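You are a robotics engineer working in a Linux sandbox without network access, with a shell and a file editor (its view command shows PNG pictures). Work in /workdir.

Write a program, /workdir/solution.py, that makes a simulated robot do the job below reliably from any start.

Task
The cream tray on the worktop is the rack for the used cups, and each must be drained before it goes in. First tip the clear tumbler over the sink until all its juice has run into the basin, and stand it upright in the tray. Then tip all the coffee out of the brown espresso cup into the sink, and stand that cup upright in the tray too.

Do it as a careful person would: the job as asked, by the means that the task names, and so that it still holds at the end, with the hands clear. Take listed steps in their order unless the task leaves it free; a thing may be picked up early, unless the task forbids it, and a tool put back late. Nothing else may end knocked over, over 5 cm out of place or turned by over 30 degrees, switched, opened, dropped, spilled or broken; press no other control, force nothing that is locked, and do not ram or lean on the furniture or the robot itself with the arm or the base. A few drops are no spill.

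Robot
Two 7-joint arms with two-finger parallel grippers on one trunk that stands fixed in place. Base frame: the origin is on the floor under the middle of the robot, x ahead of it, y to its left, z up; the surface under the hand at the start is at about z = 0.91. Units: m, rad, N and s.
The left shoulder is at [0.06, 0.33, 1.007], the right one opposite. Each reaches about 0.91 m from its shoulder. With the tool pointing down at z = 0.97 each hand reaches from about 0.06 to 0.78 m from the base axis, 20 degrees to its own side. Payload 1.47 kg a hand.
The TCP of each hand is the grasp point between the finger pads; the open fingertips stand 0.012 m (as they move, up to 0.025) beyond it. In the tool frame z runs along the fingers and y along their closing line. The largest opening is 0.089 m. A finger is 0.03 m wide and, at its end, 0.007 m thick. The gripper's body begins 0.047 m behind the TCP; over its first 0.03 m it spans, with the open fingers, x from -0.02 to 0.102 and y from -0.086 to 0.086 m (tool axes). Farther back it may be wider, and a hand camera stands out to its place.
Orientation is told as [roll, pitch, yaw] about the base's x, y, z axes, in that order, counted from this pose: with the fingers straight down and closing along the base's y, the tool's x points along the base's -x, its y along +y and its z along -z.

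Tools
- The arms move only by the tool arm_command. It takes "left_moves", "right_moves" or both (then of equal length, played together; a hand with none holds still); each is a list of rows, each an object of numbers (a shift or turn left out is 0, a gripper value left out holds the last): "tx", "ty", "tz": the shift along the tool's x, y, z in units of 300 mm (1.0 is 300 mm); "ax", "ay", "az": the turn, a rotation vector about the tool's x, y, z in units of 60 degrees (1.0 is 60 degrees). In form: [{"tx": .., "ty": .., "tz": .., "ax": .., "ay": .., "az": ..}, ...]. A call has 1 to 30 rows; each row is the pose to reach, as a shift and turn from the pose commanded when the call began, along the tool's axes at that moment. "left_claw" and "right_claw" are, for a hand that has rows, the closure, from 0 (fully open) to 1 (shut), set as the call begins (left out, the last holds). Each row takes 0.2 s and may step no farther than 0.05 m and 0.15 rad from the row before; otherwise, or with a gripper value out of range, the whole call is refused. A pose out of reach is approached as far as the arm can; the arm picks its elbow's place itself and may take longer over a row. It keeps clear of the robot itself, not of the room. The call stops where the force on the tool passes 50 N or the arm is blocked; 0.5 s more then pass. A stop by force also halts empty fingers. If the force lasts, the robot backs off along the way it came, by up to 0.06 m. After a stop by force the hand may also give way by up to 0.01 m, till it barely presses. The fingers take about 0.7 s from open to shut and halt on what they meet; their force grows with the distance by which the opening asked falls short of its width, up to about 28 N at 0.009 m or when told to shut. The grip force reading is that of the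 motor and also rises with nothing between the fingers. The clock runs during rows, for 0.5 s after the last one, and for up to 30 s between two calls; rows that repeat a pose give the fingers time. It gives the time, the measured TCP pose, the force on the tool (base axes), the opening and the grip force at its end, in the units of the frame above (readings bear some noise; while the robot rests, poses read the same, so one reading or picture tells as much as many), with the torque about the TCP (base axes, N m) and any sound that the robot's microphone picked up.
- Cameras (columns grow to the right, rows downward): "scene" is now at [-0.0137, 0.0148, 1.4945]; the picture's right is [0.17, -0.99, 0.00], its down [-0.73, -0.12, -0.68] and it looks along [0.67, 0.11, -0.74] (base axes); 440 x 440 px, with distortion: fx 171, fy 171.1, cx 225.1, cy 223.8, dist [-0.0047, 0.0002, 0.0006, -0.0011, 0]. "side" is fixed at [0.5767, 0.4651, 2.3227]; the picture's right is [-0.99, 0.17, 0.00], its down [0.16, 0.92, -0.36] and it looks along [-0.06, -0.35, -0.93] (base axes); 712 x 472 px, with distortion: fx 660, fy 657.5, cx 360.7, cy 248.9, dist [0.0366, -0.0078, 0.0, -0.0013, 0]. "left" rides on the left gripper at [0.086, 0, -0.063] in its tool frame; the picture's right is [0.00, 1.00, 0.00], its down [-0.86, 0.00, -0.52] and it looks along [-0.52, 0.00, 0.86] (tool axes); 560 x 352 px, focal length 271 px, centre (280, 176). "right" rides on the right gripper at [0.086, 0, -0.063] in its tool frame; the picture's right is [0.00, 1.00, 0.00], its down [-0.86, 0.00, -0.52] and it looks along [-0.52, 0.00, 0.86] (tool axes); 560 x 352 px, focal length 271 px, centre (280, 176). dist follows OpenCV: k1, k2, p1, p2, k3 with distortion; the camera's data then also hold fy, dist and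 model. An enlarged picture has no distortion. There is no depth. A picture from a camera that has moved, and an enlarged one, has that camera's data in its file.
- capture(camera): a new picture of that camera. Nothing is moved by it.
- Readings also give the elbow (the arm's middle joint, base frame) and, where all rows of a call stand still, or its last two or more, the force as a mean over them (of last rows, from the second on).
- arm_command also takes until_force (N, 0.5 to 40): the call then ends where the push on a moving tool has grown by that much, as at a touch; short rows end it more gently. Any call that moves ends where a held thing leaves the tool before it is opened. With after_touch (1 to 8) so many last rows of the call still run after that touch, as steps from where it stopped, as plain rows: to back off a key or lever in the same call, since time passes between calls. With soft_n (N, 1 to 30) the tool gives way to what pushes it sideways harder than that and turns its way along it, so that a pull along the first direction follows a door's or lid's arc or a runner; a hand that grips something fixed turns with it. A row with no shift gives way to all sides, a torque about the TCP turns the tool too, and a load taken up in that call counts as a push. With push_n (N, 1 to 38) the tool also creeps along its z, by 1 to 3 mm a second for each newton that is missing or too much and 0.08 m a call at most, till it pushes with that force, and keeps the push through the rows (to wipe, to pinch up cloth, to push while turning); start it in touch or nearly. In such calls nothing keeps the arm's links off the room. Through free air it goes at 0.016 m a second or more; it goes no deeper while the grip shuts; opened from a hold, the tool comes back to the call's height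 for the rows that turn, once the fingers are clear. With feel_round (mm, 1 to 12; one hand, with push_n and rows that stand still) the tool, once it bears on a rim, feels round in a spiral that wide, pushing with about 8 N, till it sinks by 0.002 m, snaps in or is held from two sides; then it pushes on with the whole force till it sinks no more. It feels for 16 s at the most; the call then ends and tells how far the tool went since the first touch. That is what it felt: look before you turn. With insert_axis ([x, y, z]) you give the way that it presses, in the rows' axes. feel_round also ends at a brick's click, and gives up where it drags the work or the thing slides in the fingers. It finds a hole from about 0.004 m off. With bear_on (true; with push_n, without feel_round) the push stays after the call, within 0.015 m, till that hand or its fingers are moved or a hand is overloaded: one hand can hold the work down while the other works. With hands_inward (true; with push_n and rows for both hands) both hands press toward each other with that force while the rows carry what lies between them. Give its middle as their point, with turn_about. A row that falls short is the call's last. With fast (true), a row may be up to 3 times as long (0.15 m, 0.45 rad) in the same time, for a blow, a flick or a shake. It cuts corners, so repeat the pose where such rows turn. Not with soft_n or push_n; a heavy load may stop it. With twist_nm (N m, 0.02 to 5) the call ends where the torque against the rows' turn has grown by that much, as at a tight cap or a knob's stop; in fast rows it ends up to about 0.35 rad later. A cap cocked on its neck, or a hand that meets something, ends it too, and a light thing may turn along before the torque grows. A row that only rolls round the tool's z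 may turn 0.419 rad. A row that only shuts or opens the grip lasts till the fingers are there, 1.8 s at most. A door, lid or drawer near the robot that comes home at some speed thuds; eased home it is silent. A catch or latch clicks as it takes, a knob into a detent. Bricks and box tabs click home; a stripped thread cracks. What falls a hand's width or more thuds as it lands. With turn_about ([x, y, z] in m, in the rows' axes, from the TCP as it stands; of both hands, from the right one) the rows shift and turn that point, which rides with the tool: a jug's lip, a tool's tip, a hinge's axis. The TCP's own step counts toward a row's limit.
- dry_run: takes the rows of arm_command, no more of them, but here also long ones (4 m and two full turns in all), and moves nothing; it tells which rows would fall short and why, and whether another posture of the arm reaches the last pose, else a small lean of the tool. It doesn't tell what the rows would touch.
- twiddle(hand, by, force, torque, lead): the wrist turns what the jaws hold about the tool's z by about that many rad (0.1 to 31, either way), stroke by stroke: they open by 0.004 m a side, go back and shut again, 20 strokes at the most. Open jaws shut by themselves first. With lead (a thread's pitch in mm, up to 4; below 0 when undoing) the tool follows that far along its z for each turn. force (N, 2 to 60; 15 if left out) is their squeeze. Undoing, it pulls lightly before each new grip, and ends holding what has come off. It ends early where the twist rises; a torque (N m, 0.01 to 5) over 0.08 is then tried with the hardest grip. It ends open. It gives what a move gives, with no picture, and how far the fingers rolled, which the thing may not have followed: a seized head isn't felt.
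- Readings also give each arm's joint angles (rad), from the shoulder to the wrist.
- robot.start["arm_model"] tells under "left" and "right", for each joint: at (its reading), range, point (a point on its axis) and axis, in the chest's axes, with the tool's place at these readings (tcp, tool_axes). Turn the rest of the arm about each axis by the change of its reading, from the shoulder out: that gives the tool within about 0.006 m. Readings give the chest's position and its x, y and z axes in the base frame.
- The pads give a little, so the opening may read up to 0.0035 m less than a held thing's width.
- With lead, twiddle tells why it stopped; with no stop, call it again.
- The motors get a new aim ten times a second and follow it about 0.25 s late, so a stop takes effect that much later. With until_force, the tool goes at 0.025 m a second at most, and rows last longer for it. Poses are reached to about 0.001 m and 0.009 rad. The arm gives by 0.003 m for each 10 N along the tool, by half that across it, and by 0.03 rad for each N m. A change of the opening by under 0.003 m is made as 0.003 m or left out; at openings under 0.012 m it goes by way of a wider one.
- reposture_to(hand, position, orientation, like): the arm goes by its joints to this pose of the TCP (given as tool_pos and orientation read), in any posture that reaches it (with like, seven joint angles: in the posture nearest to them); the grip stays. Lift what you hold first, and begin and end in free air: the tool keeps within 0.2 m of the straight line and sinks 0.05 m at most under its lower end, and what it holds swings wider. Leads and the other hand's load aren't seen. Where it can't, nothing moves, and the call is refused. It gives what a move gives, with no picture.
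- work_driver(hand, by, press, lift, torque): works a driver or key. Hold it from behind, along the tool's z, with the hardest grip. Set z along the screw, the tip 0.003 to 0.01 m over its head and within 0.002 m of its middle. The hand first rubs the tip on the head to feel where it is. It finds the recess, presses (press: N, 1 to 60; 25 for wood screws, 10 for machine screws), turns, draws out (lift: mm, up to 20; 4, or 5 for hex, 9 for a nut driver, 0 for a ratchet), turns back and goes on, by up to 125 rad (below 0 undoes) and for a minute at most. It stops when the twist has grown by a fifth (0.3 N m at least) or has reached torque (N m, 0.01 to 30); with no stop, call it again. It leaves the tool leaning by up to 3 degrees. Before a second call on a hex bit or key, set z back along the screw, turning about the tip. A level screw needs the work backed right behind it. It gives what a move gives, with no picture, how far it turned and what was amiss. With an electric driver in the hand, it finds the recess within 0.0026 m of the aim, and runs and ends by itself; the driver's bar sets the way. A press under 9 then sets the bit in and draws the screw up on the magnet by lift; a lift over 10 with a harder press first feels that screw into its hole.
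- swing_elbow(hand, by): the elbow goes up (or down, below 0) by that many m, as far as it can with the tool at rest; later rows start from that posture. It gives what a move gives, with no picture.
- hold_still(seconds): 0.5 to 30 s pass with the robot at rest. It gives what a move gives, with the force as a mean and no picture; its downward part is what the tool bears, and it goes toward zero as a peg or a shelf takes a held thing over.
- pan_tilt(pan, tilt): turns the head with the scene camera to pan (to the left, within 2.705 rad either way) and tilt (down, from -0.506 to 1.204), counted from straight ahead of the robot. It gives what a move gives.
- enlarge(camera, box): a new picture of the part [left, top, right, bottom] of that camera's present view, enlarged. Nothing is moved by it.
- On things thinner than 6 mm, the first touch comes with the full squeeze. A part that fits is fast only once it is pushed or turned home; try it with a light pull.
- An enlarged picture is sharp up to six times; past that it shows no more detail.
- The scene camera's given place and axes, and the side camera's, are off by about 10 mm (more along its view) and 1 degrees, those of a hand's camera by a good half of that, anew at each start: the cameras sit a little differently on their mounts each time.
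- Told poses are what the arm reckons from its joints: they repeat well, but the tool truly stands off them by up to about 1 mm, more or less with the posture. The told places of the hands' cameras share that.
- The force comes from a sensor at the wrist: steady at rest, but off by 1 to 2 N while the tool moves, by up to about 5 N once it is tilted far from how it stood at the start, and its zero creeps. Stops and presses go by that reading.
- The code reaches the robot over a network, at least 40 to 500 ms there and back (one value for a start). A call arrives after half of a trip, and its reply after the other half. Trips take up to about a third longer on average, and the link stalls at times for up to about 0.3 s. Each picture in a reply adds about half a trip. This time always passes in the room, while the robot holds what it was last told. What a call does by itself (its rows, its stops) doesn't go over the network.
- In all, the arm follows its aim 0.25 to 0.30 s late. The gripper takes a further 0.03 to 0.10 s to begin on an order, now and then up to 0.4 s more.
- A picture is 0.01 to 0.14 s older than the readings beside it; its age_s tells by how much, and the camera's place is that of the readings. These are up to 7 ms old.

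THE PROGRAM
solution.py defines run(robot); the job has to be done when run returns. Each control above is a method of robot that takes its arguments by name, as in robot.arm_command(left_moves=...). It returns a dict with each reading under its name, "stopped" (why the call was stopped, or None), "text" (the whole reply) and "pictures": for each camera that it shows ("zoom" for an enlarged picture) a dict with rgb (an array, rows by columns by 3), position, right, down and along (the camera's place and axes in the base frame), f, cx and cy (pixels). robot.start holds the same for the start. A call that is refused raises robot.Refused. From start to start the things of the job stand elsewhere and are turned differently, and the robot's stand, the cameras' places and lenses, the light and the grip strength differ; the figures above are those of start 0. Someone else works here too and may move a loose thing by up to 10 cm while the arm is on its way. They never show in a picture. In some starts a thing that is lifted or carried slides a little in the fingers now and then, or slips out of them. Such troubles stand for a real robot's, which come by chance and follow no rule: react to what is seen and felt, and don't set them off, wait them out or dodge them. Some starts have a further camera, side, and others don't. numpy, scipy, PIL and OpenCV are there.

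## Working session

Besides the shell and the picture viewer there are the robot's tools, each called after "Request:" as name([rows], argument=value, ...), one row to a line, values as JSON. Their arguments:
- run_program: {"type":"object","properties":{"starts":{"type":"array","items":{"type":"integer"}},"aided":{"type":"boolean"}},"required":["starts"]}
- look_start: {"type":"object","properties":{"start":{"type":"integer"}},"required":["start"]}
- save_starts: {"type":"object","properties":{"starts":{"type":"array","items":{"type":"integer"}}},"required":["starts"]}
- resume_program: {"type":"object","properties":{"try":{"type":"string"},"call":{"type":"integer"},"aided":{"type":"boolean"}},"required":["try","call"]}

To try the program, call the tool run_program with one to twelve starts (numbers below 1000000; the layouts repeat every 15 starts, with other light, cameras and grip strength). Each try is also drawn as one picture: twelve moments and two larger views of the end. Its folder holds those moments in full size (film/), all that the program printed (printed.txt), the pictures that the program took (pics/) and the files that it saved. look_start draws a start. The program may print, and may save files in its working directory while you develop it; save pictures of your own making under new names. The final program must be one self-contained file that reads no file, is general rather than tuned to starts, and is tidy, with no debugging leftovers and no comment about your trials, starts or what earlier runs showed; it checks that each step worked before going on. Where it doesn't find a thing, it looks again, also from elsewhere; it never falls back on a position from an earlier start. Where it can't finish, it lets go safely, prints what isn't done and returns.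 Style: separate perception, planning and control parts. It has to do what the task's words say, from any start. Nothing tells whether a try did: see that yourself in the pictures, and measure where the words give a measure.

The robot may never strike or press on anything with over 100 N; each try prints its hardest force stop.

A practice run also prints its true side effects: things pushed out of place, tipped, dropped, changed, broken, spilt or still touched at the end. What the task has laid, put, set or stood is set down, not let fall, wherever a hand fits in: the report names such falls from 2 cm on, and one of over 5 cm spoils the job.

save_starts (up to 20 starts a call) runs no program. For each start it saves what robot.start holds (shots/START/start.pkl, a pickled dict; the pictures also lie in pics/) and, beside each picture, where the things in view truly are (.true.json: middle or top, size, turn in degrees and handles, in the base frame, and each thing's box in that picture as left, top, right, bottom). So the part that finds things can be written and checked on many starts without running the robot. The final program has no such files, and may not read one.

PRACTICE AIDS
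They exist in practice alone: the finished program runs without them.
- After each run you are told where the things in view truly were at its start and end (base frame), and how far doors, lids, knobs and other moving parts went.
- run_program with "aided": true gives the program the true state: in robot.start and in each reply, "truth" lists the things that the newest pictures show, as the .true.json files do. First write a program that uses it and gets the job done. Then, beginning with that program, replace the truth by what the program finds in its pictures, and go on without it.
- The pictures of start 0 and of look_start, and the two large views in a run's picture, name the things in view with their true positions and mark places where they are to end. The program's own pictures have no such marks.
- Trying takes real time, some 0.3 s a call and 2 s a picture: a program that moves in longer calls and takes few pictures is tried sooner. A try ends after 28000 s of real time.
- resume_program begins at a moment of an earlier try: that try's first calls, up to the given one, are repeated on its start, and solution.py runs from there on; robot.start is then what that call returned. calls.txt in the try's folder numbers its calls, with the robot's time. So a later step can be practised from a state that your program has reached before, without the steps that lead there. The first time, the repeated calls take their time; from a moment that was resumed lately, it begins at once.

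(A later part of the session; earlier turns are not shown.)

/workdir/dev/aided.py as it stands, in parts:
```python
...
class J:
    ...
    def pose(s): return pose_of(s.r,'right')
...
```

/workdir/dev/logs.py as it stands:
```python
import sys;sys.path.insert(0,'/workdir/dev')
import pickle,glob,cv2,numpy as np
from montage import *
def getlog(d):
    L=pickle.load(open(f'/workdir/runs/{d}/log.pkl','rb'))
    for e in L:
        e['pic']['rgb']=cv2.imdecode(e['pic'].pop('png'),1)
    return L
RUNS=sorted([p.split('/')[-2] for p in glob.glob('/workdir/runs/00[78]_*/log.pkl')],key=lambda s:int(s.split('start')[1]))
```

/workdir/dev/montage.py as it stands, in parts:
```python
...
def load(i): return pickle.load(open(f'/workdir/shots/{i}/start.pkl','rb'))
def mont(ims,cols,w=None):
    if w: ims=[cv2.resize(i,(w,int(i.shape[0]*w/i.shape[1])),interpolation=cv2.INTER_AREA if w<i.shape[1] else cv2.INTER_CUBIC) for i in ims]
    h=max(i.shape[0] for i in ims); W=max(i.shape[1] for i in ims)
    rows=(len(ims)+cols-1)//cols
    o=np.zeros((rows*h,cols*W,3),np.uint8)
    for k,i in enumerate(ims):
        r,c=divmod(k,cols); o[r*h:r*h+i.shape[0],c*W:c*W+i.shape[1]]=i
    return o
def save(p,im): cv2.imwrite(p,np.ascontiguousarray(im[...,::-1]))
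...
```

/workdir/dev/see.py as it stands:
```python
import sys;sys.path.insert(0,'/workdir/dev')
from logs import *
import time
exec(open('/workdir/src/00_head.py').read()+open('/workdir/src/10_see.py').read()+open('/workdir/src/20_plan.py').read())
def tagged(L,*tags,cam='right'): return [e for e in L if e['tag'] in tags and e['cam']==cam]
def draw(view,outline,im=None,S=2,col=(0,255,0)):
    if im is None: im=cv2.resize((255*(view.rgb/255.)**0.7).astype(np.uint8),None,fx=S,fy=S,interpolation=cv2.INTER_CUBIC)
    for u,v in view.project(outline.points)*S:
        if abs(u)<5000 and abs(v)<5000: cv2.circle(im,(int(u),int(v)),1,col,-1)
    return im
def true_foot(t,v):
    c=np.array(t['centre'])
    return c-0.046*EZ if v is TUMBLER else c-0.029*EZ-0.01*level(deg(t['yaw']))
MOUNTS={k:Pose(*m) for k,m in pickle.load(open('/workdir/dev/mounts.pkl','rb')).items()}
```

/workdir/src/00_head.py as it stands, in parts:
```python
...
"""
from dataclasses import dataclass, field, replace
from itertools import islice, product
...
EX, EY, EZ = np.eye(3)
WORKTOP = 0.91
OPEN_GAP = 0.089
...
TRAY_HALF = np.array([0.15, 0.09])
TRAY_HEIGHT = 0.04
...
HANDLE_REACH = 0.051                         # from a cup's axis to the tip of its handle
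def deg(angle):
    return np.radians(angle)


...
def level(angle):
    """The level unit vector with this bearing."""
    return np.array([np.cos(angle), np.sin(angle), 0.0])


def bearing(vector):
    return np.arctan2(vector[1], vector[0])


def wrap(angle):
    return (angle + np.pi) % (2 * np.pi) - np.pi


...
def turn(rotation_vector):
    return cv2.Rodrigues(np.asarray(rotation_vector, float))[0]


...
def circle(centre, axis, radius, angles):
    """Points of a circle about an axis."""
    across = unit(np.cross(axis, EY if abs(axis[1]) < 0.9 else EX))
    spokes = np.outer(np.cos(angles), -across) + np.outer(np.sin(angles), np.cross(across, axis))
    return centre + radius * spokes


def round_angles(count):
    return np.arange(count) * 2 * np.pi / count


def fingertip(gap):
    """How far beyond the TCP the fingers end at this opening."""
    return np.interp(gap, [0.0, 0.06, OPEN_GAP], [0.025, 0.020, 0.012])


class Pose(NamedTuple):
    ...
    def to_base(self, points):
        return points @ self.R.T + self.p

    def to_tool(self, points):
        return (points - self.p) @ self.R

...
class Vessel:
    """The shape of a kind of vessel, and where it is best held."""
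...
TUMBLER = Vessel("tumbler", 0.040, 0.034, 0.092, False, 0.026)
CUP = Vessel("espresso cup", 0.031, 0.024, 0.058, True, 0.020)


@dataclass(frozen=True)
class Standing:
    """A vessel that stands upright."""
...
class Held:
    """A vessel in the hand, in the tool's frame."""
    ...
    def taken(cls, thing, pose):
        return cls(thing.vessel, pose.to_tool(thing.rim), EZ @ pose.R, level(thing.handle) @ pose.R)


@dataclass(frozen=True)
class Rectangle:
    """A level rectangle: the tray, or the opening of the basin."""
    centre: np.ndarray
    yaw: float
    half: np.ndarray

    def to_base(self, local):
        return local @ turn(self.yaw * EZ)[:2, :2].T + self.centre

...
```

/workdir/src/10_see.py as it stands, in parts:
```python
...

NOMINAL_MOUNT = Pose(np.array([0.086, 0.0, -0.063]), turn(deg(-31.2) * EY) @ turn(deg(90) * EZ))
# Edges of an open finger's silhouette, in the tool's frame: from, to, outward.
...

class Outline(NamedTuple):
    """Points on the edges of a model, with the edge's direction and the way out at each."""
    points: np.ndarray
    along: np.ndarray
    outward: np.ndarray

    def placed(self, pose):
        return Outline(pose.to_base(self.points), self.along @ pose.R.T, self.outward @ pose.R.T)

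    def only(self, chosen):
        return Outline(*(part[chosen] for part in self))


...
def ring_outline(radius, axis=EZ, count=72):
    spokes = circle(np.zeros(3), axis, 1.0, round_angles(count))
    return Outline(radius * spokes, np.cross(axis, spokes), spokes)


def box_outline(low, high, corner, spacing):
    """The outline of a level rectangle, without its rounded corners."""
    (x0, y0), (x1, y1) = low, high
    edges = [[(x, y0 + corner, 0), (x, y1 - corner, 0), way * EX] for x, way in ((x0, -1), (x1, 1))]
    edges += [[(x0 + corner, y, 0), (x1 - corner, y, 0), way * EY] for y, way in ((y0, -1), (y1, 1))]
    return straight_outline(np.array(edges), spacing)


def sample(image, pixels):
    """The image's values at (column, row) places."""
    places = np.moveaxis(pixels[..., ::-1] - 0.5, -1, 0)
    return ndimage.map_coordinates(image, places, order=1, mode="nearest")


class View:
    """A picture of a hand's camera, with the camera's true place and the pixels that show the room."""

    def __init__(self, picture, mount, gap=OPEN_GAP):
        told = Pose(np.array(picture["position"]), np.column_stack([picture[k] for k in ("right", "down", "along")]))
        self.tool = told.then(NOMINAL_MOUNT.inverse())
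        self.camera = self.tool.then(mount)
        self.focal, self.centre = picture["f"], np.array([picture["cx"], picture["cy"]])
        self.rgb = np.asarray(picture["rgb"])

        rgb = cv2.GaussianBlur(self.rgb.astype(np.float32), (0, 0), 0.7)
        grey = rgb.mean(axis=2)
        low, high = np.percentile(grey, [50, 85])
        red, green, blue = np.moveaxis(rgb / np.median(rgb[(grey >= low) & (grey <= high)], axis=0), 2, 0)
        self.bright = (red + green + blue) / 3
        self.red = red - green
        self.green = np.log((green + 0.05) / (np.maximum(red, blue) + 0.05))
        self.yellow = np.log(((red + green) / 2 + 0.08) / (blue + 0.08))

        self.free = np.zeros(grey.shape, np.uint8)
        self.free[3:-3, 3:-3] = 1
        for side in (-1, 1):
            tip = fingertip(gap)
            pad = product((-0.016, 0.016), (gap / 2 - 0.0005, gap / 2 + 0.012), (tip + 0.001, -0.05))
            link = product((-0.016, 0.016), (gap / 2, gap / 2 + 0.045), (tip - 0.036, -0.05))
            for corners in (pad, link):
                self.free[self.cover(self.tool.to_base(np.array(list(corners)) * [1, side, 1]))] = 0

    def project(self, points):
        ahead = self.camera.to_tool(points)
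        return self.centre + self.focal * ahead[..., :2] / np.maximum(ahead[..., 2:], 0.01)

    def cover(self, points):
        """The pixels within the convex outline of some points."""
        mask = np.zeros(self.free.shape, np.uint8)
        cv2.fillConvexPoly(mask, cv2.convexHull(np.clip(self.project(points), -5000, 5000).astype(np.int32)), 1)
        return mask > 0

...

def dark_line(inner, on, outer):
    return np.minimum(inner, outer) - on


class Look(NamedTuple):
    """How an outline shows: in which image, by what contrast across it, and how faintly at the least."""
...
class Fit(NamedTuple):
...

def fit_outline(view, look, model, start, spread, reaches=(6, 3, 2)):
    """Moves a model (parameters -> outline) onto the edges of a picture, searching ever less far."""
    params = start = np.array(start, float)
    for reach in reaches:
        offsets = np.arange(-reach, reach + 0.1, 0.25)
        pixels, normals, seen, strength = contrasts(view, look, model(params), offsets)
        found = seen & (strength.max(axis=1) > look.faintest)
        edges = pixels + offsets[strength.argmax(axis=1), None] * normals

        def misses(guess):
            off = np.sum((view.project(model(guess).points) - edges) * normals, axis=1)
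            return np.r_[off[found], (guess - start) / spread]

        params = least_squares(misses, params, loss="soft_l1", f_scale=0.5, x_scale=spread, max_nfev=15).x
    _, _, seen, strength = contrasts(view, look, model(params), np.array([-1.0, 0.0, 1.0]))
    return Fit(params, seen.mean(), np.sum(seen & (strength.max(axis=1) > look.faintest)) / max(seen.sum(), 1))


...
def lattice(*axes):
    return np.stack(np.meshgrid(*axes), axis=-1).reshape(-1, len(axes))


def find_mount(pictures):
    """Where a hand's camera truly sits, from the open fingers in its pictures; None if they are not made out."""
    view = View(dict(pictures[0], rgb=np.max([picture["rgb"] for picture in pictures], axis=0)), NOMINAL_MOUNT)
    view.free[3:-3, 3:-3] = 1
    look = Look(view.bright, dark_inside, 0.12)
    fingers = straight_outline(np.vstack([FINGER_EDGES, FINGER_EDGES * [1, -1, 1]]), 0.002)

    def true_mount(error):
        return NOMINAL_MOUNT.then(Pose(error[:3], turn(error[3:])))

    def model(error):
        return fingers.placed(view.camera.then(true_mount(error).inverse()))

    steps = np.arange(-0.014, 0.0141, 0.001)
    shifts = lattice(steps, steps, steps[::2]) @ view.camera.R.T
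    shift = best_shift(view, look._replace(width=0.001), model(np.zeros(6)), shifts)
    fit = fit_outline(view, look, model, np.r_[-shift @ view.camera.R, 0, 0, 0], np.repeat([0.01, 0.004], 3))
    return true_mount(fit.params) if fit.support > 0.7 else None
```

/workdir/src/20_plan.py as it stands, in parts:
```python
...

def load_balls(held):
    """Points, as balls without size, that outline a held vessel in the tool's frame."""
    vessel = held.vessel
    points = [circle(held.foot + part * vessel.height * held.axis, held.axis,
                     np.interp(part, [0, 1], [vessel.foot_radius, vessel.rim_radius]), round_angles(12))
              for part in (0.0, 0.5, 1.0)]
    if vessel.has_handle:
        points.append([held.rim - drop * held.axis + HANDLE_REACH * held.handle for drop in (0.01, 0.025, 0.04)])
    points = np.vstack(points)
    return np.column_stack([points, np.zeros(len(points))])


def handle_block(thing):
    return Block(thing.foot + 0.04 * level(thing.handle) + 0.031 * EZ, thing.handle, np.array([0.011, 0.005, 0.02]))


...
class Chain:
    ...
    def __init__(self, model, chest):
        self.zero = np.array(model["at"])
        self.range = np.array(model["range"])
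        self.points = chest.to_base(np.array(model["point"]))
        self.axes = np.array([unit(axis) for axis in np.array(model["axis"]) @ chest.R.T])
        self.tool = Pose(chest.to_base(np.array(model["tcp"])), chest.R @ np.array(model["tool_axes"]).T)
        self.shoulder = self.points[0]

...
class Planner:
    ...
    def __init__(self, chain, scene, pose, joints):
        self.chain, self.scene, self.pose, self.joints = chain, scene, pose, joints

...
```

View /workdir/view/a.png

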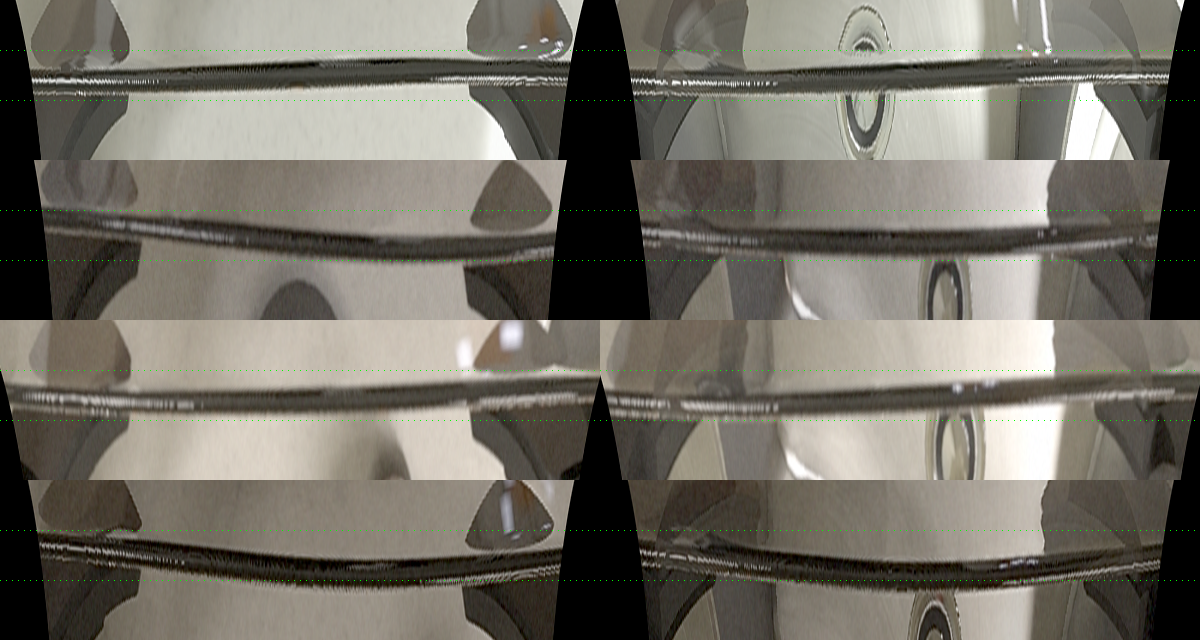

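```bash
cd /workdir && python - <<'E'
s=open('src/10_see.py').read()
s=s.replace("deg(-31.2)","deg(-31.14)")
s=s.replace('''    def __init__(self, picture, mount, gap=OPEN_GAP):''','''    def __init__(self, picture, mount):''')
old=s[s.index("        for side in (-1, 1):\n            tip = fingertip"):s.index("    def project(")]
s=s.replace(old,'''
    def beyond_hand(self, gap, held=None):
        """The same view without the pixels that the fingers and what they hold cover."""
        tip = fingertip(gap)
        pad = list(product((-0.016, 0.016), (gap / 2 - 0.0005, gap / 2 + 0.012), (tip + 0.001, -0.05)))
        link = list(product((-0.016, 0.016), (gap / 2, gap / 2 + 0.045), (tip - 0.036, -0.05)))
        parts = [np.array(corners) * [1, side, 1] for corners in (pad, link) for side in (-1, 1)]
        if held is not None:
            parts.append(held.outline(0.003))
        view = copy(self)
        view.free = self.free * ~np.any([self.cover(self.tool.to_base(part)) for part in parts], axis=0)
        return view

''')
s=s.replace("    view.free[3:-3, 3:-3] = 1\n    look = Look(view.bright, dark_inside, 0.12)","    look = Look(view.bright, dark_inside, 0.12)")
s=s.replace("lattice(steps, steps, steps[::2])","lattice(steps, steps, 1.5 * steps[::2])")
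s=s.replace('''def dark_line(inner, on, outer):
    return np.minimum(inner, outer) - on
''','''def light_inside(inner, _, outer):
    return inner - outer


def dark_line(inner, on, outer):
    return np.minimum(inner, outer) - on


def pale_rim(inner, on, outer):
    return np.minimum(on - inner, on - outer + 0.12)
''')
s=s.replace('''def find_mount(pictures):''','''def search(view, look, outlines, z, slack=1, count=3):
    """The places (x, y, index of the outline) at which level outlines at one height match a picture best."""
    rows, columns = view.free.shape
    corners = view.on_level(lattice([0, columns], [0, rows]), z)
    low, high = np.clip([corners.min(axis=0), corners.max(axis=0)], *SEARCHED)
    cell = 1.5 * (view.camera.p[2] - z) / view.focal
    if np.any(high - low < 4 * cell):
        return []
    xs, ys = np.meshgrid(*map(np.arange, low, high, (cell, cell)), indexing="ij")
    pixels = view.project(np.dstack([xs, ys, np.full(xs.shape, z)]))
    image, free = sample(look.image, pixels), ndimage.minimum_filter(sample(view.free, pixels), 3)

    # The contrast across an edge at every place, for each of a few directions of that edge.
    span, border = max(1.2, look.width / cell), int(max(abs(o.points).max() for o in outlines) / cell) + 1
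    across = []
    for angle in round_angles(16):
        inner, outer = (ndimage.shift(image, side * span * level(angle)[:2], order=1, mode="nearest") for side in (1, -1))
        strength = np.clip(look.contrast(inner, image, outer), 0, 2 * look.faintest) * free
        across.append(np.pad(ndimage.maximum_filter(strength, 2 * slack + 1), border))

    scores = np.zeros((len(outlines), *xs.shape), np.float32)
    for score, outline in zip(scores, outlines):
        for (i, j), outward in zip(np.round(outline.points[:, :2] / cell).astype(int) + border, outline.outward):
            score += across[round(bearing(outward) * 8 / np.pi) % 16][i:i + xs.shape[0], j:j + xs.shape[1]]
    best, places = ndimage.gaussian_filter(scores.max(axis=0), slack), []
    for _ in range(count):
        i, j = np.unravel_index(best.argmax(), best.shape)
        places.append((xs[i, j], ys[i, j], scores[:, i, j].argmax()))
        best[np.hypot(xs - xs[i, j], ys - ys[i, j]) < 0.02] = -1
    return places


def find_mount(pictures):''')
s=s.replace('''    def cover(self, points):''','''    def on_level(self, pixels, z):
        """Where (x, y) the rays through some pixels meet a level plane below the camera."""
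        rays = np.column_stack([(pixels - self.centre) / self.focal, np.ones(len(pixels))]) @ self.camera.R.T
        return self.camera.p[:2] + rays[:, :2] * (self.camera.p[2] - z) / np.maximum(-rays[:, 2:], 0.1)

    def cover(self, points):''')
s=s.replace('''

class Outline(NamedTuple):''','''FLANGE = np.array([[-0.23, -0.268], [0.28, 0.268]])     # the sink's outer edge, from the middle of the basin
SEARCHED = np.array([[0.2, -0.9], [1.1, 0.8]])          # the part of the worktop that is looked at
KETTLE_RADIUS = 0.095


class Outline(NamedTuple):''',1)
s+='''
def level_pose(x, y, z, yaw=0.0):
    return Pose(np.array([x, y, z]), turn(yaw * EZ))


def fit_basin(view):
    """Fits of the sink's dark flange: x and y of the basin's middle, and its yaw."""
    look, flange = Look(view.bright, dark_inside, 0.1), box_outline(*FLANGE, 0.02, 0.02)
    yaws = deg(np.arange(-20, 21, 2))
    return [fit_outline(view, look, lambda at: flange.placed(level_pose(at[0], at[1], WORKTOP, at[2])),
                        [x, y, yaws[index]], [0.02, 0.02, 0.05])
            for x, y, index in search(view, look, [flange.placed(level_pose(0, 0, 0, yaw)) for yaw in yaws], WORKTOP)]


def fit_tray(view, start):
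    """A fit of the cream tray's silhouette: x, y and yaw."""
    top = box_outline(-TRAY_HALF, TRAY_HALF, 0.012, 0.01)
    placed = top.placed(level_pose(start[0], start[1], WORKTOP + TRAY_HEIGHT, start[2]))
    wall_shows = np.sum((view.camera.p - placed.points) * placed.outward, axis=1) > 0.02
    silhouette = top._replace(points=top.points - np.outer(wall_shows, (TRAY_HEIGHT - 0.004) * EZ))
    return fit_outline(view, tray_look(view),
                       lambda at: silhouette.placed(level_pose(at[0], at[1], WORKTOP + TRAY_HEIGHT, at[2])),
                       start, [0.01, 0.01, 0.05], reaches=(12, 6, 3, 2))


def tray_look(view):
    return Look(view.yellow, light_inside, 0.05, 0.003)


def search_tray(view):
    top, yaws = box_outline(-TRAY_HALF, TRAY_HALF, 0.012, 0.02), deg(np.arange(-90, 90, 4))
    places = search(view, tray_look(view), [top.placed(level_pose(0, 0, 0, yaw)) for yaw in yaws],
                    WORKTOP + TRAY_HEIGHT, slack=2)
    return [(x, y, yaws[index]) for x, y, index in places]


def rim_look(view, vessel):
    """How a standing vessel's rim shows, and the radius at which it does."""
    if vessel is TUMBLER:
        return Look(view.bright, dark_line, 0.07, 0.0022), 0.0376
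    if vessel is CUP:
        return Look(view.bright - 2 * view.red, dark_inside, 0.2), 0.0313
    return Look(view.bright, pale_rim, 0.04, 0.003), 0.0303


def fit_rim(view, vessel, start):
    """A fit of a standing vessel's rim: its middle."""
    look, radius = rim_look(view, vessel)
    ring = ring_outline(radius)
    if vessel is CUP:   # on the near side its rim hardly stands out from its own wall
        ring = ring.only(np.sum((view.camera.p - start - ring.points) * ring.outward, axis=1) < 0.03)
    return fit_outline(view, look, lambda at: ring.placed(level_pose(*at)), start, [0.005, 0.005, 0.001], (4, 2, 2))


def search_rims(view, vessel):
    look, radius = rim_look(view, vessel)
    z = WORKTOP + vessel.height + 0.001
    return [np.array([x, y, z]) for x, y, _ in search(view, look, [ring_outline(radius, count=48)], z)]

'''
open('src/10_see.py','w').write(s)
h=open('src/00_head.py').read()
h=h.replace("from dataclasses","from copy import copy\nfrom dataclasses")
h=h.replace('''CUP = Vessel("espresso cup", 0.031, 0.024, 0.058, True, 0.020)
''','''CUP = Vessel("espresso cup", 0.031, 0.024, 0.058, True, 0.020)
WHITE_CUP = replace(CUP, name="white cup")
''')
h=h.replace('''        return cls(thing.vessel, pose.to_tool(thing.rim), EZ @ pose.R, level(thing.handle) @ pose.R)
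''','''        return cls(thing.vessel, pose.to_tool(thing.rim), EZ @ pose.R, level(thing.handle) @ pose.R)

    def outline(self, margin=0.0):
        """Points on its wall and handle."""
        vessel = self.vessel
        points = [circle(self.foot + part * vessel.height * self.axis, self.axis,
                         np.interp(part, [0, 1], [vessel.foot_radius, vessel.rim_radius]) + margin, round_angles(16))
                  for part in (0.0, 0.5, 1.0)]
        if vessel.has_handle:
            points.append([self.rim - drop * self.axis + HANDLE_REACH * self.handle for drop in (0.01, 0.025, 0.04)])
        return np.vstack(points)
''')
open('src/00_head.py','w').write(h)
p=open('src/20_plan.py').read()
old=p[p.index("def load_balls"):p.index("def handle_block")]
p=p.replace(old,'''def load_balls(held):
    """Balls without size that outline a held vessel, in the tool's frame."""
    return np.pad(held.outline(), ((0, 0), (0, 1)))


''')
open('src/20_plan.py','w').write(p)
E
python - <<'E'
import sys;sys.path.insert(0,'/workdir/dev')
from see import *
for d in RUNS:
    L=getlog(d);m=MOUNTS[d];out=d[9:].rjust(2)
    e=tagged(L,'left',cam='left')[0];ml=find_mount([e['pic'],load(int(d[9:]))['pictures']['left']]);T={}
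    for x in L[:4]:T.update(x['truth'])
    t=time.time();fs=fit_basin(View(e['pic'],ml or NOMINAL_MOUNT).beyond_hand(OPEN_GAP));f=fs[0]
    out+=' %s basin %s %.2f %.2f 2nd %.2f %.1fs'%(ml is not None,np.round((f.params-[*T['sink bowl']['centre'][:2],0])*[1e3,1e3,57.3],1),f.seen,f.support,max(g.support for g in fs[1:] if np.linalg.norm(g.params-f.params)>0.02) if any(np.linalg.norm(g.params-f.params)>0.02 for g in fs) else 0,time.time()-t)
    for tag in('front','back'):
        V=View(tagged(L,tag)[0]['pic'],m).beyond_hand(OPEN_GAP);t=time.time();fs=[fit_tray(V,s) for s in search_tray(V)];f=max(fs,key=lambda f:f.seen*f.support)
        er=f.params-[*T['bread tray']['centre'][:2],deg(T['bread tray']['yaw'])];er[2]=wrap(2*er[2])/2
        out+=' | tray %s %.2f %.2f %.1fs'%(np.round(er*[1e3,1e3,57.3],1),f.seen,f.support,time.time()-t)
    print(out)
E
```

```text
 0 True basin [10.3  5.4 -0.5] 0.85 0.97 2nd 0.78 0.2s | tray [-1.5 -5.   0.7] 0.53 1.00 0.1s | tray [ 1.9 -5.4  0.5] 1.00 0.83 0.2s
 1 True basin [0.7 2.4 0.2] 0.83 0.91 2nd 0.74 0.2s | tray [-0.8 -2.4 -0. ] 0.62 1.00 0.1s | tray [ 7.6 -3.2  0. ] 1.00 0.67 0.2s
 2 True basin [4.7 0.3 0.2] 0.83 0.92 2nd 0.66 0.2s | tray [  7.7 -12.2   0.2] 0.72 0.77 0.1s | tray [ 2.3 -9.   0.3] 1.00 0.97 0.2s
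 3 True basin [12.6  4.5 -0.7] 0.84 0.94 2nd 0.78 0.2s | tray [ 2.7 -1.7 -0.3] 0.71 1.00 0.1s | tray [ 0.3 -3.  -0.2] 0.92 0.99 0.2s
 4 True basin [ 1.8 -1.8 -0.1] 0.83 0.95 2nd 0.78 0.2s | tray [ 1.  -2.5  0.3] 1.00 0.99 0.1s | tray [ 5.1 -3.4  0.2] 0.87 1.00 0.1s
 5 True basin [ 7.8  0.7 -0.5] 0.85 0.91 2nd 0.66 0.2s | tray [-410.3   26.4  -81.3] 0.96 0.33 0.1s | tray [ 1.2 -3.6  0.5] 0.85 0.97 0.2s
 6 True basin [3.6 4.7 0.3] 0.84 0.94 2nd 0.70 0.2s | tray [ 4.4 -7.   0.5] 0.58 1.00 0.1s | tray [-2.7 -4.2  0.3] 1.00 0.80 0.2s
 7 True basin [ 2.  -5.2 -0.4] 0.87 0.96 2nd 0.59 0.2s | tray [ 0.2 -6.4 -0.4] 0.63 0.98 0.1s | tray [ 6.2 -6.9 -0.3] 1.00 0.72 0.2s
 8 True basin [4.7 2.  0.3] 0.83 0.94 2nd 0.86 0.2s | tray [-398.8  -34.9   89. ] 0.86 0.49 0.1s | tray [ 4.5 -4.4 -0. ] 0.82 0.99 0.2s
 9 True basin [7.3 2.1 0.1] 0.84 0.86 2nd 0.76 0.2s | tray [ 6.4 -1.3 -0. ] 0.49 1.00 0.2s | tray [18.  -1.3 -0.1] 1.00 0.68 0.2s
10 True basin [3.6 3.6 0.5] 0.81 0.99 2nd 0.80 0.2s | tray [-271.9  186.9    3. ] 0.97 0.37 0.1s | tray [ 0.9 -1.4  0.5] 0.82 1.00 0.2s
11 True basin [1.8 1.8 0.2] 0.87 0.92 2nd 0.72 0.2s | tray [-396.7   24.4   72.3] 0.85 0.56 0.2s | tray [ 0.7 -1.9 -0. ] 1.00 0.98 0.2s
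12 True basin [ 3.6 -1.2  0.1] 0.83 0.91 2nd 0.73 0.2s | tray [-292.7  232.2   -9. ] 0.89 0.32 0.2s | tray [ 2.9 -0.   0.7] 0.82 1.00 0.2s
13 True basin [4.8 4.4 0.4] 0.83 0.93 2nd 0.80 0.2s | tray [-399.6 -188.     4.1] 0.96 0.35 0.1s | tray [14.9 -6.4  0. ] 1.00 0.59 0.2s
14 True basin [ 0.2 -0.3  0.2] 0.85 0.94 2nd 0.76 0.3s | tray [-197.2  214.3   14.4] 0.80 0.53 0.2s | tray [-0.2 -0.4 -0.1] 0.87 0.97 0.2s
```

```bash
cd /workdir && python - <<'E'
import sys;sys.path.insert(0,'/workdir/dev')
from see import *
A=[]
for d,tag in [('008_start9','back'),('008_start13','back'),('007_start2','front')]:
    L=getlog(d);e=tagged(L,tag)[0];V=View(e['pic'],MOUNTS[d]);t=e['truth']['bread tray']
    top=box_outline(-TRAY_HALF,TRAY_HALF,.012,.01)
    y=np.clip(128+V.yellow*500,0,255).astype(np.uint8);y=cv2.resize(np.dstack([y]*3),None,fx=3,fy=3)
    for im in(None,y):
        im=draw(V,top.placed(level_pose(*t['centre'][:2],.95,deg(t['yaw']))),im,S=3);im=draw(V,top.placed(level_pose(*t['centre'][:2],.91,deg(t['yaw']))),im,S=3,col=(255,0,0))
        c=(V.project(np.array(t['centre']))*3).astype(int);x0=max(0,c[0]-420);y0=max(0,c[1]-260);A.append(im[y0:y0+520,x0:x0+840])
save('view/a.png',mont(A,2))
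E
```

```text
(no output)
```

View /workdir/view/a.png

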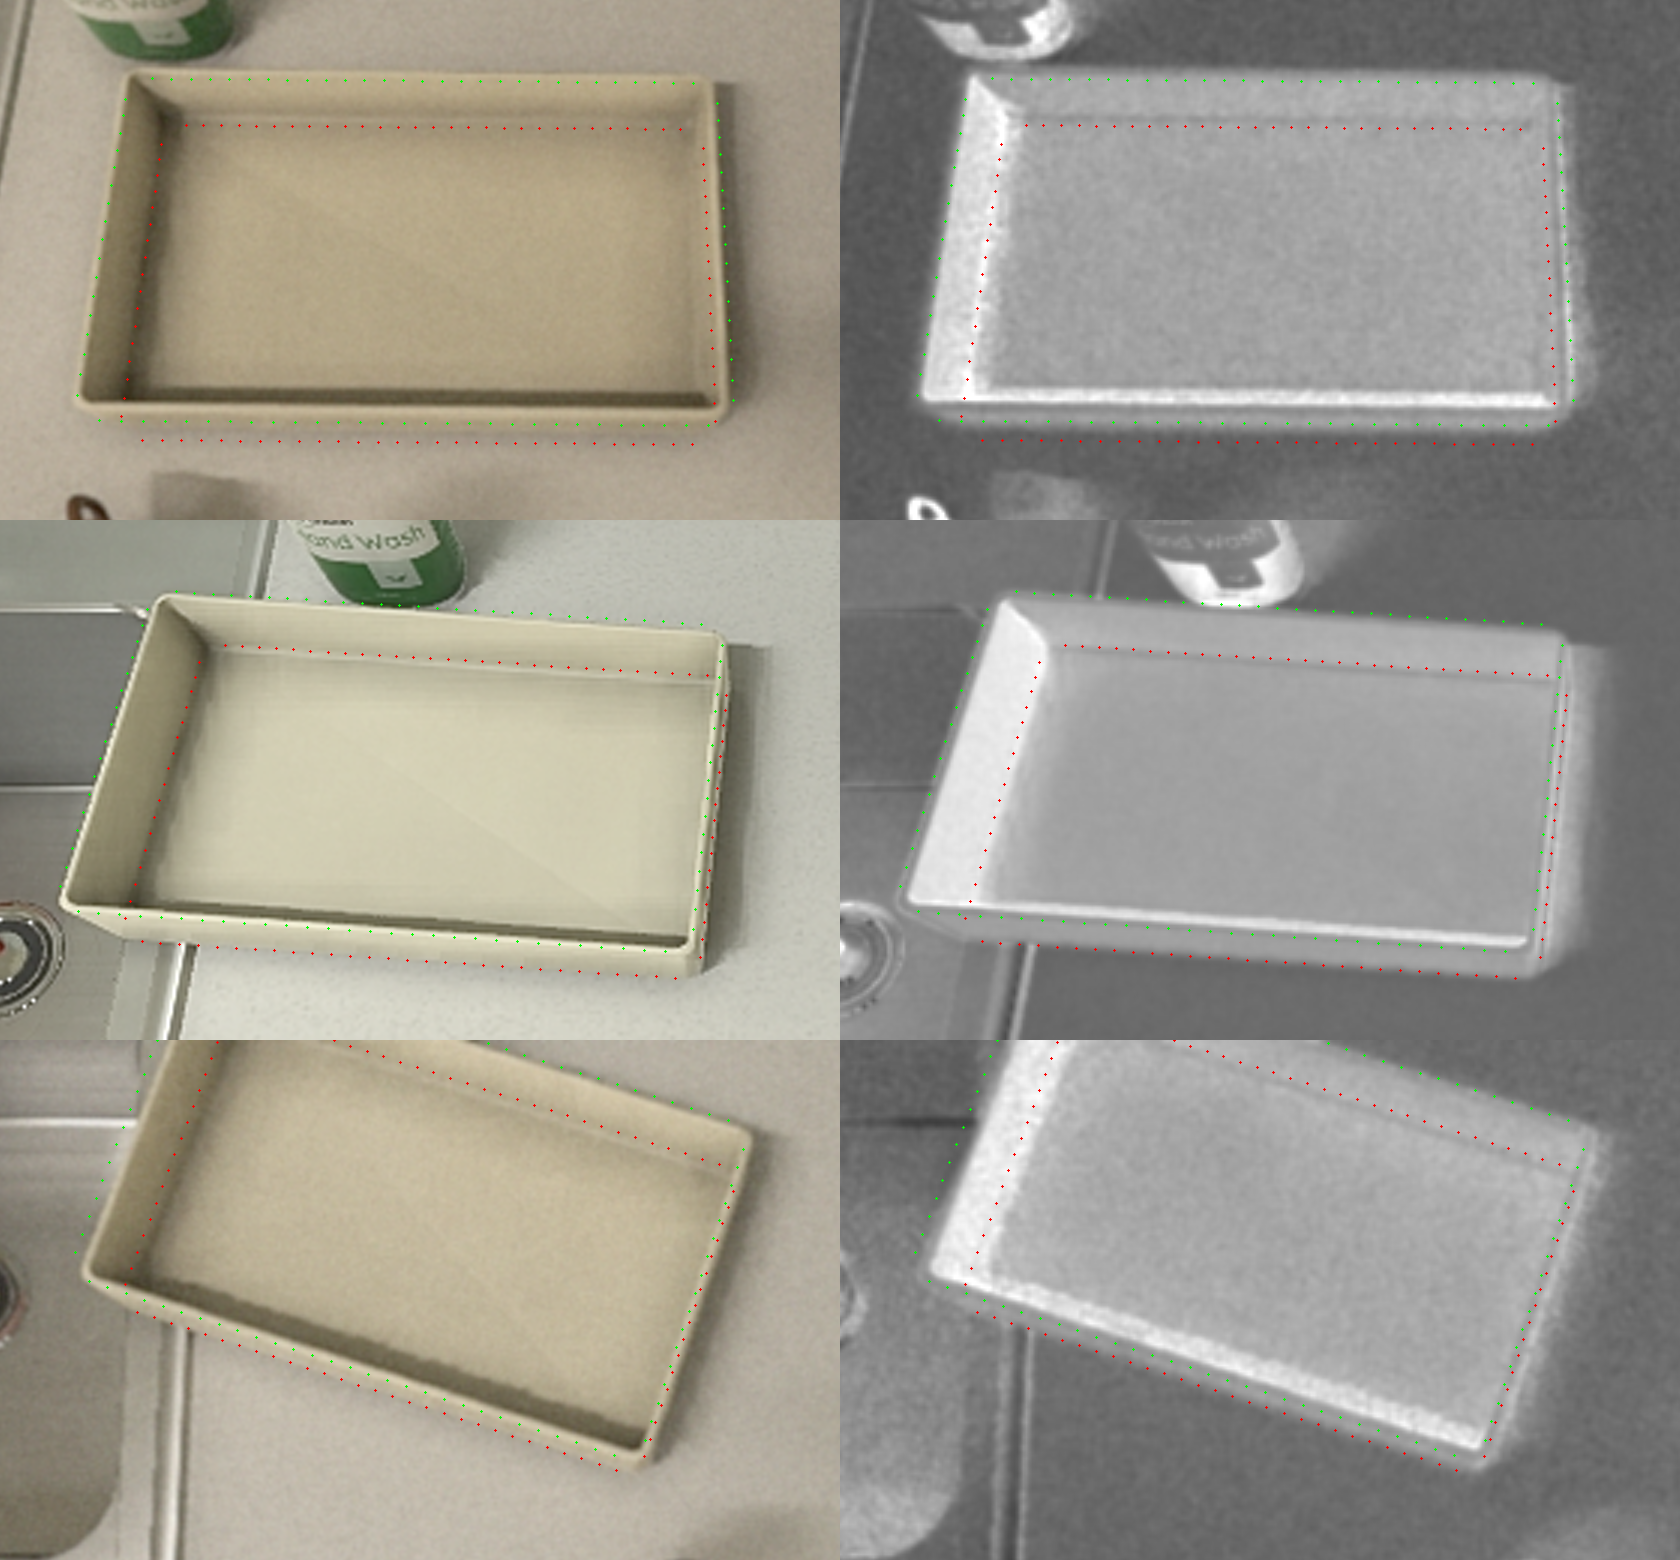

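```bash
cd /workdir && python - <<'E'
s=open('src/10_see.py').read()
s=s.replace('''        self.yellow = np.log(((red + green) / 2 + 0.08) / (blue + 0.08))
''','''        # Shade is yellower than full light; the second term takes that out.
        self.cream = np.log(((red + green) / 2 + 0.08) / (blue + 0.08)) + 0.3 * np.log(np.clip(self.bright, 0.4, 1.1))
''')
s=s.replace("view.yellow","view.cream")
s=s.replace('''def fit_outline(view, look, model, start, spread, reaches=(6, 3, 2)):''','''def fit_outline(view, look, model, start, spread, reach):''')
s=s.replace('''    for reach in reaches:
        offsets = np.arange(-reach, reach + 0.1, 0.25)
''','''    depth = np.median(view.camera.to_tool(model(start).points)[:, 2])
    for farthest in np.geomspace(np.clip(reach * view.focal / max(depth, 0.05), 2, 40), 2, 4):
        offsets = np.linspace(-farthest, farthest, 41)
''')
s=s.replace("np.repeat([0.01, 0.004], 3))","np.repeat([0.01, 0.004], 3), 0.002)")
s=s.replace("[x, y, yaws[index]], [0.02, 0.02, 0.05])","[x, y, yaws[index]], [0.02, 0.02, 0.05], 0.012)")
s=s.replace("start, [0.01, 0.01, 0.05], reaches=(12, 6, 3, 2))","start, [0.01, 0.01, 0.05], 0.018)")
s=s.replace("[0.005, 0.005, 0.001], (4, 2, 2))","[0.005, 0.005, 0.001], 0.004)")
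open('src/10_see.py','w').write(s)
E
python - <<'E'
import sys;sys.path.insert(0,'/workdir/dev')
from see import *
for d in RUNS:
    L=getlog(d);m=MOUNTS[d];out=d[9:].rjust(2);T={}
    for x in L[:4]:T.update(x['truth'])
    tt=np.array([*T['bread tray']['centre'][:2],deg(T['bread tray']['yaw'])])
    for tag in('back','end','hover_tumbler','put_tumbler','hover_espresso cup'):
        if not tagged(L,tag): continue
        e=tagged(L,tag)[0];V=View(e['pic'],m);held=None
        if 'hover' in tag:
            v=TUMBLER if 'tumb' in tag else CUP;t=e['truth']['tumbler' if v is TUMBLER else 'cup'];held=Held.taken(Standing(v,true_foot(t,v),deg(t['yaw'])),V.tool)
        V=V.beyond_hand(e['read']['right_finger_gap'],held)
        fs=[fit_tray(V,s) for s in (search_tray(V) if '_' not in tag else [tt+[0.006,-0.006,0.01]])];f=max(fs,key=lambda f:f.seen*f.support)
        er=f.params-tt;er[2]=wrap(2*er[2])/2
        out+=' |%5.1f%5.1f%5.1f %.2f %.2f'%(*(er*[1e3,1e3,57.3]),f.seen,f.support)
    print(out)
E
```

```text
 0 | -0.1 -1.7  0.7 1.00 1.00 | -0.2 -2.1  0.6 1.00 1.00 | -1.2 -1.2  1.0 0.23 1.00 | -2.0 -2.0  0.9 0.37 1.00 |  6.0 -0.4 -0.5 0.46 1.00
 1 | -0.4  0.6 -0.0 1.00 1.00 | -1.9 -0.1  0.1 0.26 1.00 | -3.0  0.0 -0.3 0.50 0.93
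 2 | -1.3 -3.5  0.3 1.00 1.00 | -1.3 -3.7  0.1 1.00 1.00 | -1.0 -1.5  0.1 0.41 0.95 | -0.6 -1.8  0.2 0.53 0.88 | -1.1 -1.3  0.3 0.47 0.98
 3 | -1.2  0.2 -0.3 0.90 1.00 | -2.1  0.6 -0.4 0.24 1.00 | -2.5  1.2 -0.3 0.40 1.00
 4 |  1.6  0.5  0.2 0.87 1.00 |  1.1  0.5  0.2 0.88 1.00 |  0.5  1.3  0.5 0.24 1.00 |  0.2  1.3  0.1 0.51 1.00 | -1.9  1.1  0.2 0.42 1.00
 5 |  1.9 -0.2  0.3 0.84 1.00 |  2.1 -0.2  0.4 0.84 1.00 | -0.3  1.1  0.0 0.22 1.00 | -0.3  1.6  0.4 0.46 1.00 |  6.6 -0.5  0.5 0.40 1.00
 6 | -6.3  0.2  0.4 1.00 1.00 | -4.0 -0.1  0.5 0.15 1.00 | -5.5 -0.0  0.5 0.41 1.00
 7 | -0.4 -2.6 -0.5 1.00 1.00 | -0.4 -2.5 -0.5 0.99 1.00 | -0.1 -0.3 -0.1 0.22 1.00 | -1.0 -0.0 -0.7 0.51 0.98 | -2.0  1.0 -0.7 0.40 1.00
 8 |  5.2 -0.4 -0.2 0.82 1.00 |  5.1 -0.5 -0.2 1.00 0.98 |  0.4 -0.0 -0.0 0.21 1.00 |  0.2  0.8 -0.4 0.39 1.00 |  5.9  0.4  0.1 0.40 1.00
 9 |  6.2  2.3 -0.3 1.00 1.00 |  6.0  2.6 -0.2 1.00 0.99 |  0.5  2.1  0.0 0.33 1.00 | -0.0  2.2 -0.3 0.47 1.00 | -0.1  2.7 -0.3 0.41 1.00
10 |  1.2  2.2  0.4 0.82 1.00 |  0.8  2.2  0.3 0.88 0.98 | -1.2  1.9 -0.0 0.15 1.00 | -1.8  0.9  0.5 0.40 1.00 |  6.2  1.2  0.9 0.45 1.00
11 | -0.4  1.8 -0.0 1.00 1.00 | -0.8  2.1 -0.0 1.00 1.00 | -1.9  1.0 -0.3 0.29 1.00 | -2.1  1.1 -0.3 0.38 1.00 |  4.5  3.3  0.2 0.47 1.00
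12 |  2.7  4.2  0.7 0.82 1.00 |  2.3  3.9  0.7 0.79 1.00 |  0.1  1.0  1.4 0.18 1.00 | -0.7  2.1  0.7 0.42 1.00 |  5.2  3.4  0.6 0.45 1.00
13 | -0.7 -0.2 -0.3 1.00 1.00 | -0.6 -0.6 -0.4 1.00 1.00 | -1.1 -0.6 -0.0 0.17 1.00 | -1.5 -0.4 -0.3 0.50 0.98 | -1.0  0.9 -0.4 0.57 0.90
14 |  0.9  2.6 -0.4 0.87 1.00 |  1.0  2.9 -0.4 0.86 1.00 | -1.7  1.4 -0.4 0.23 1.00 | -1.1  3.2 -0.5 0.38 1.00 |  7.1  0.0 -0.7 0.39 1.00
```

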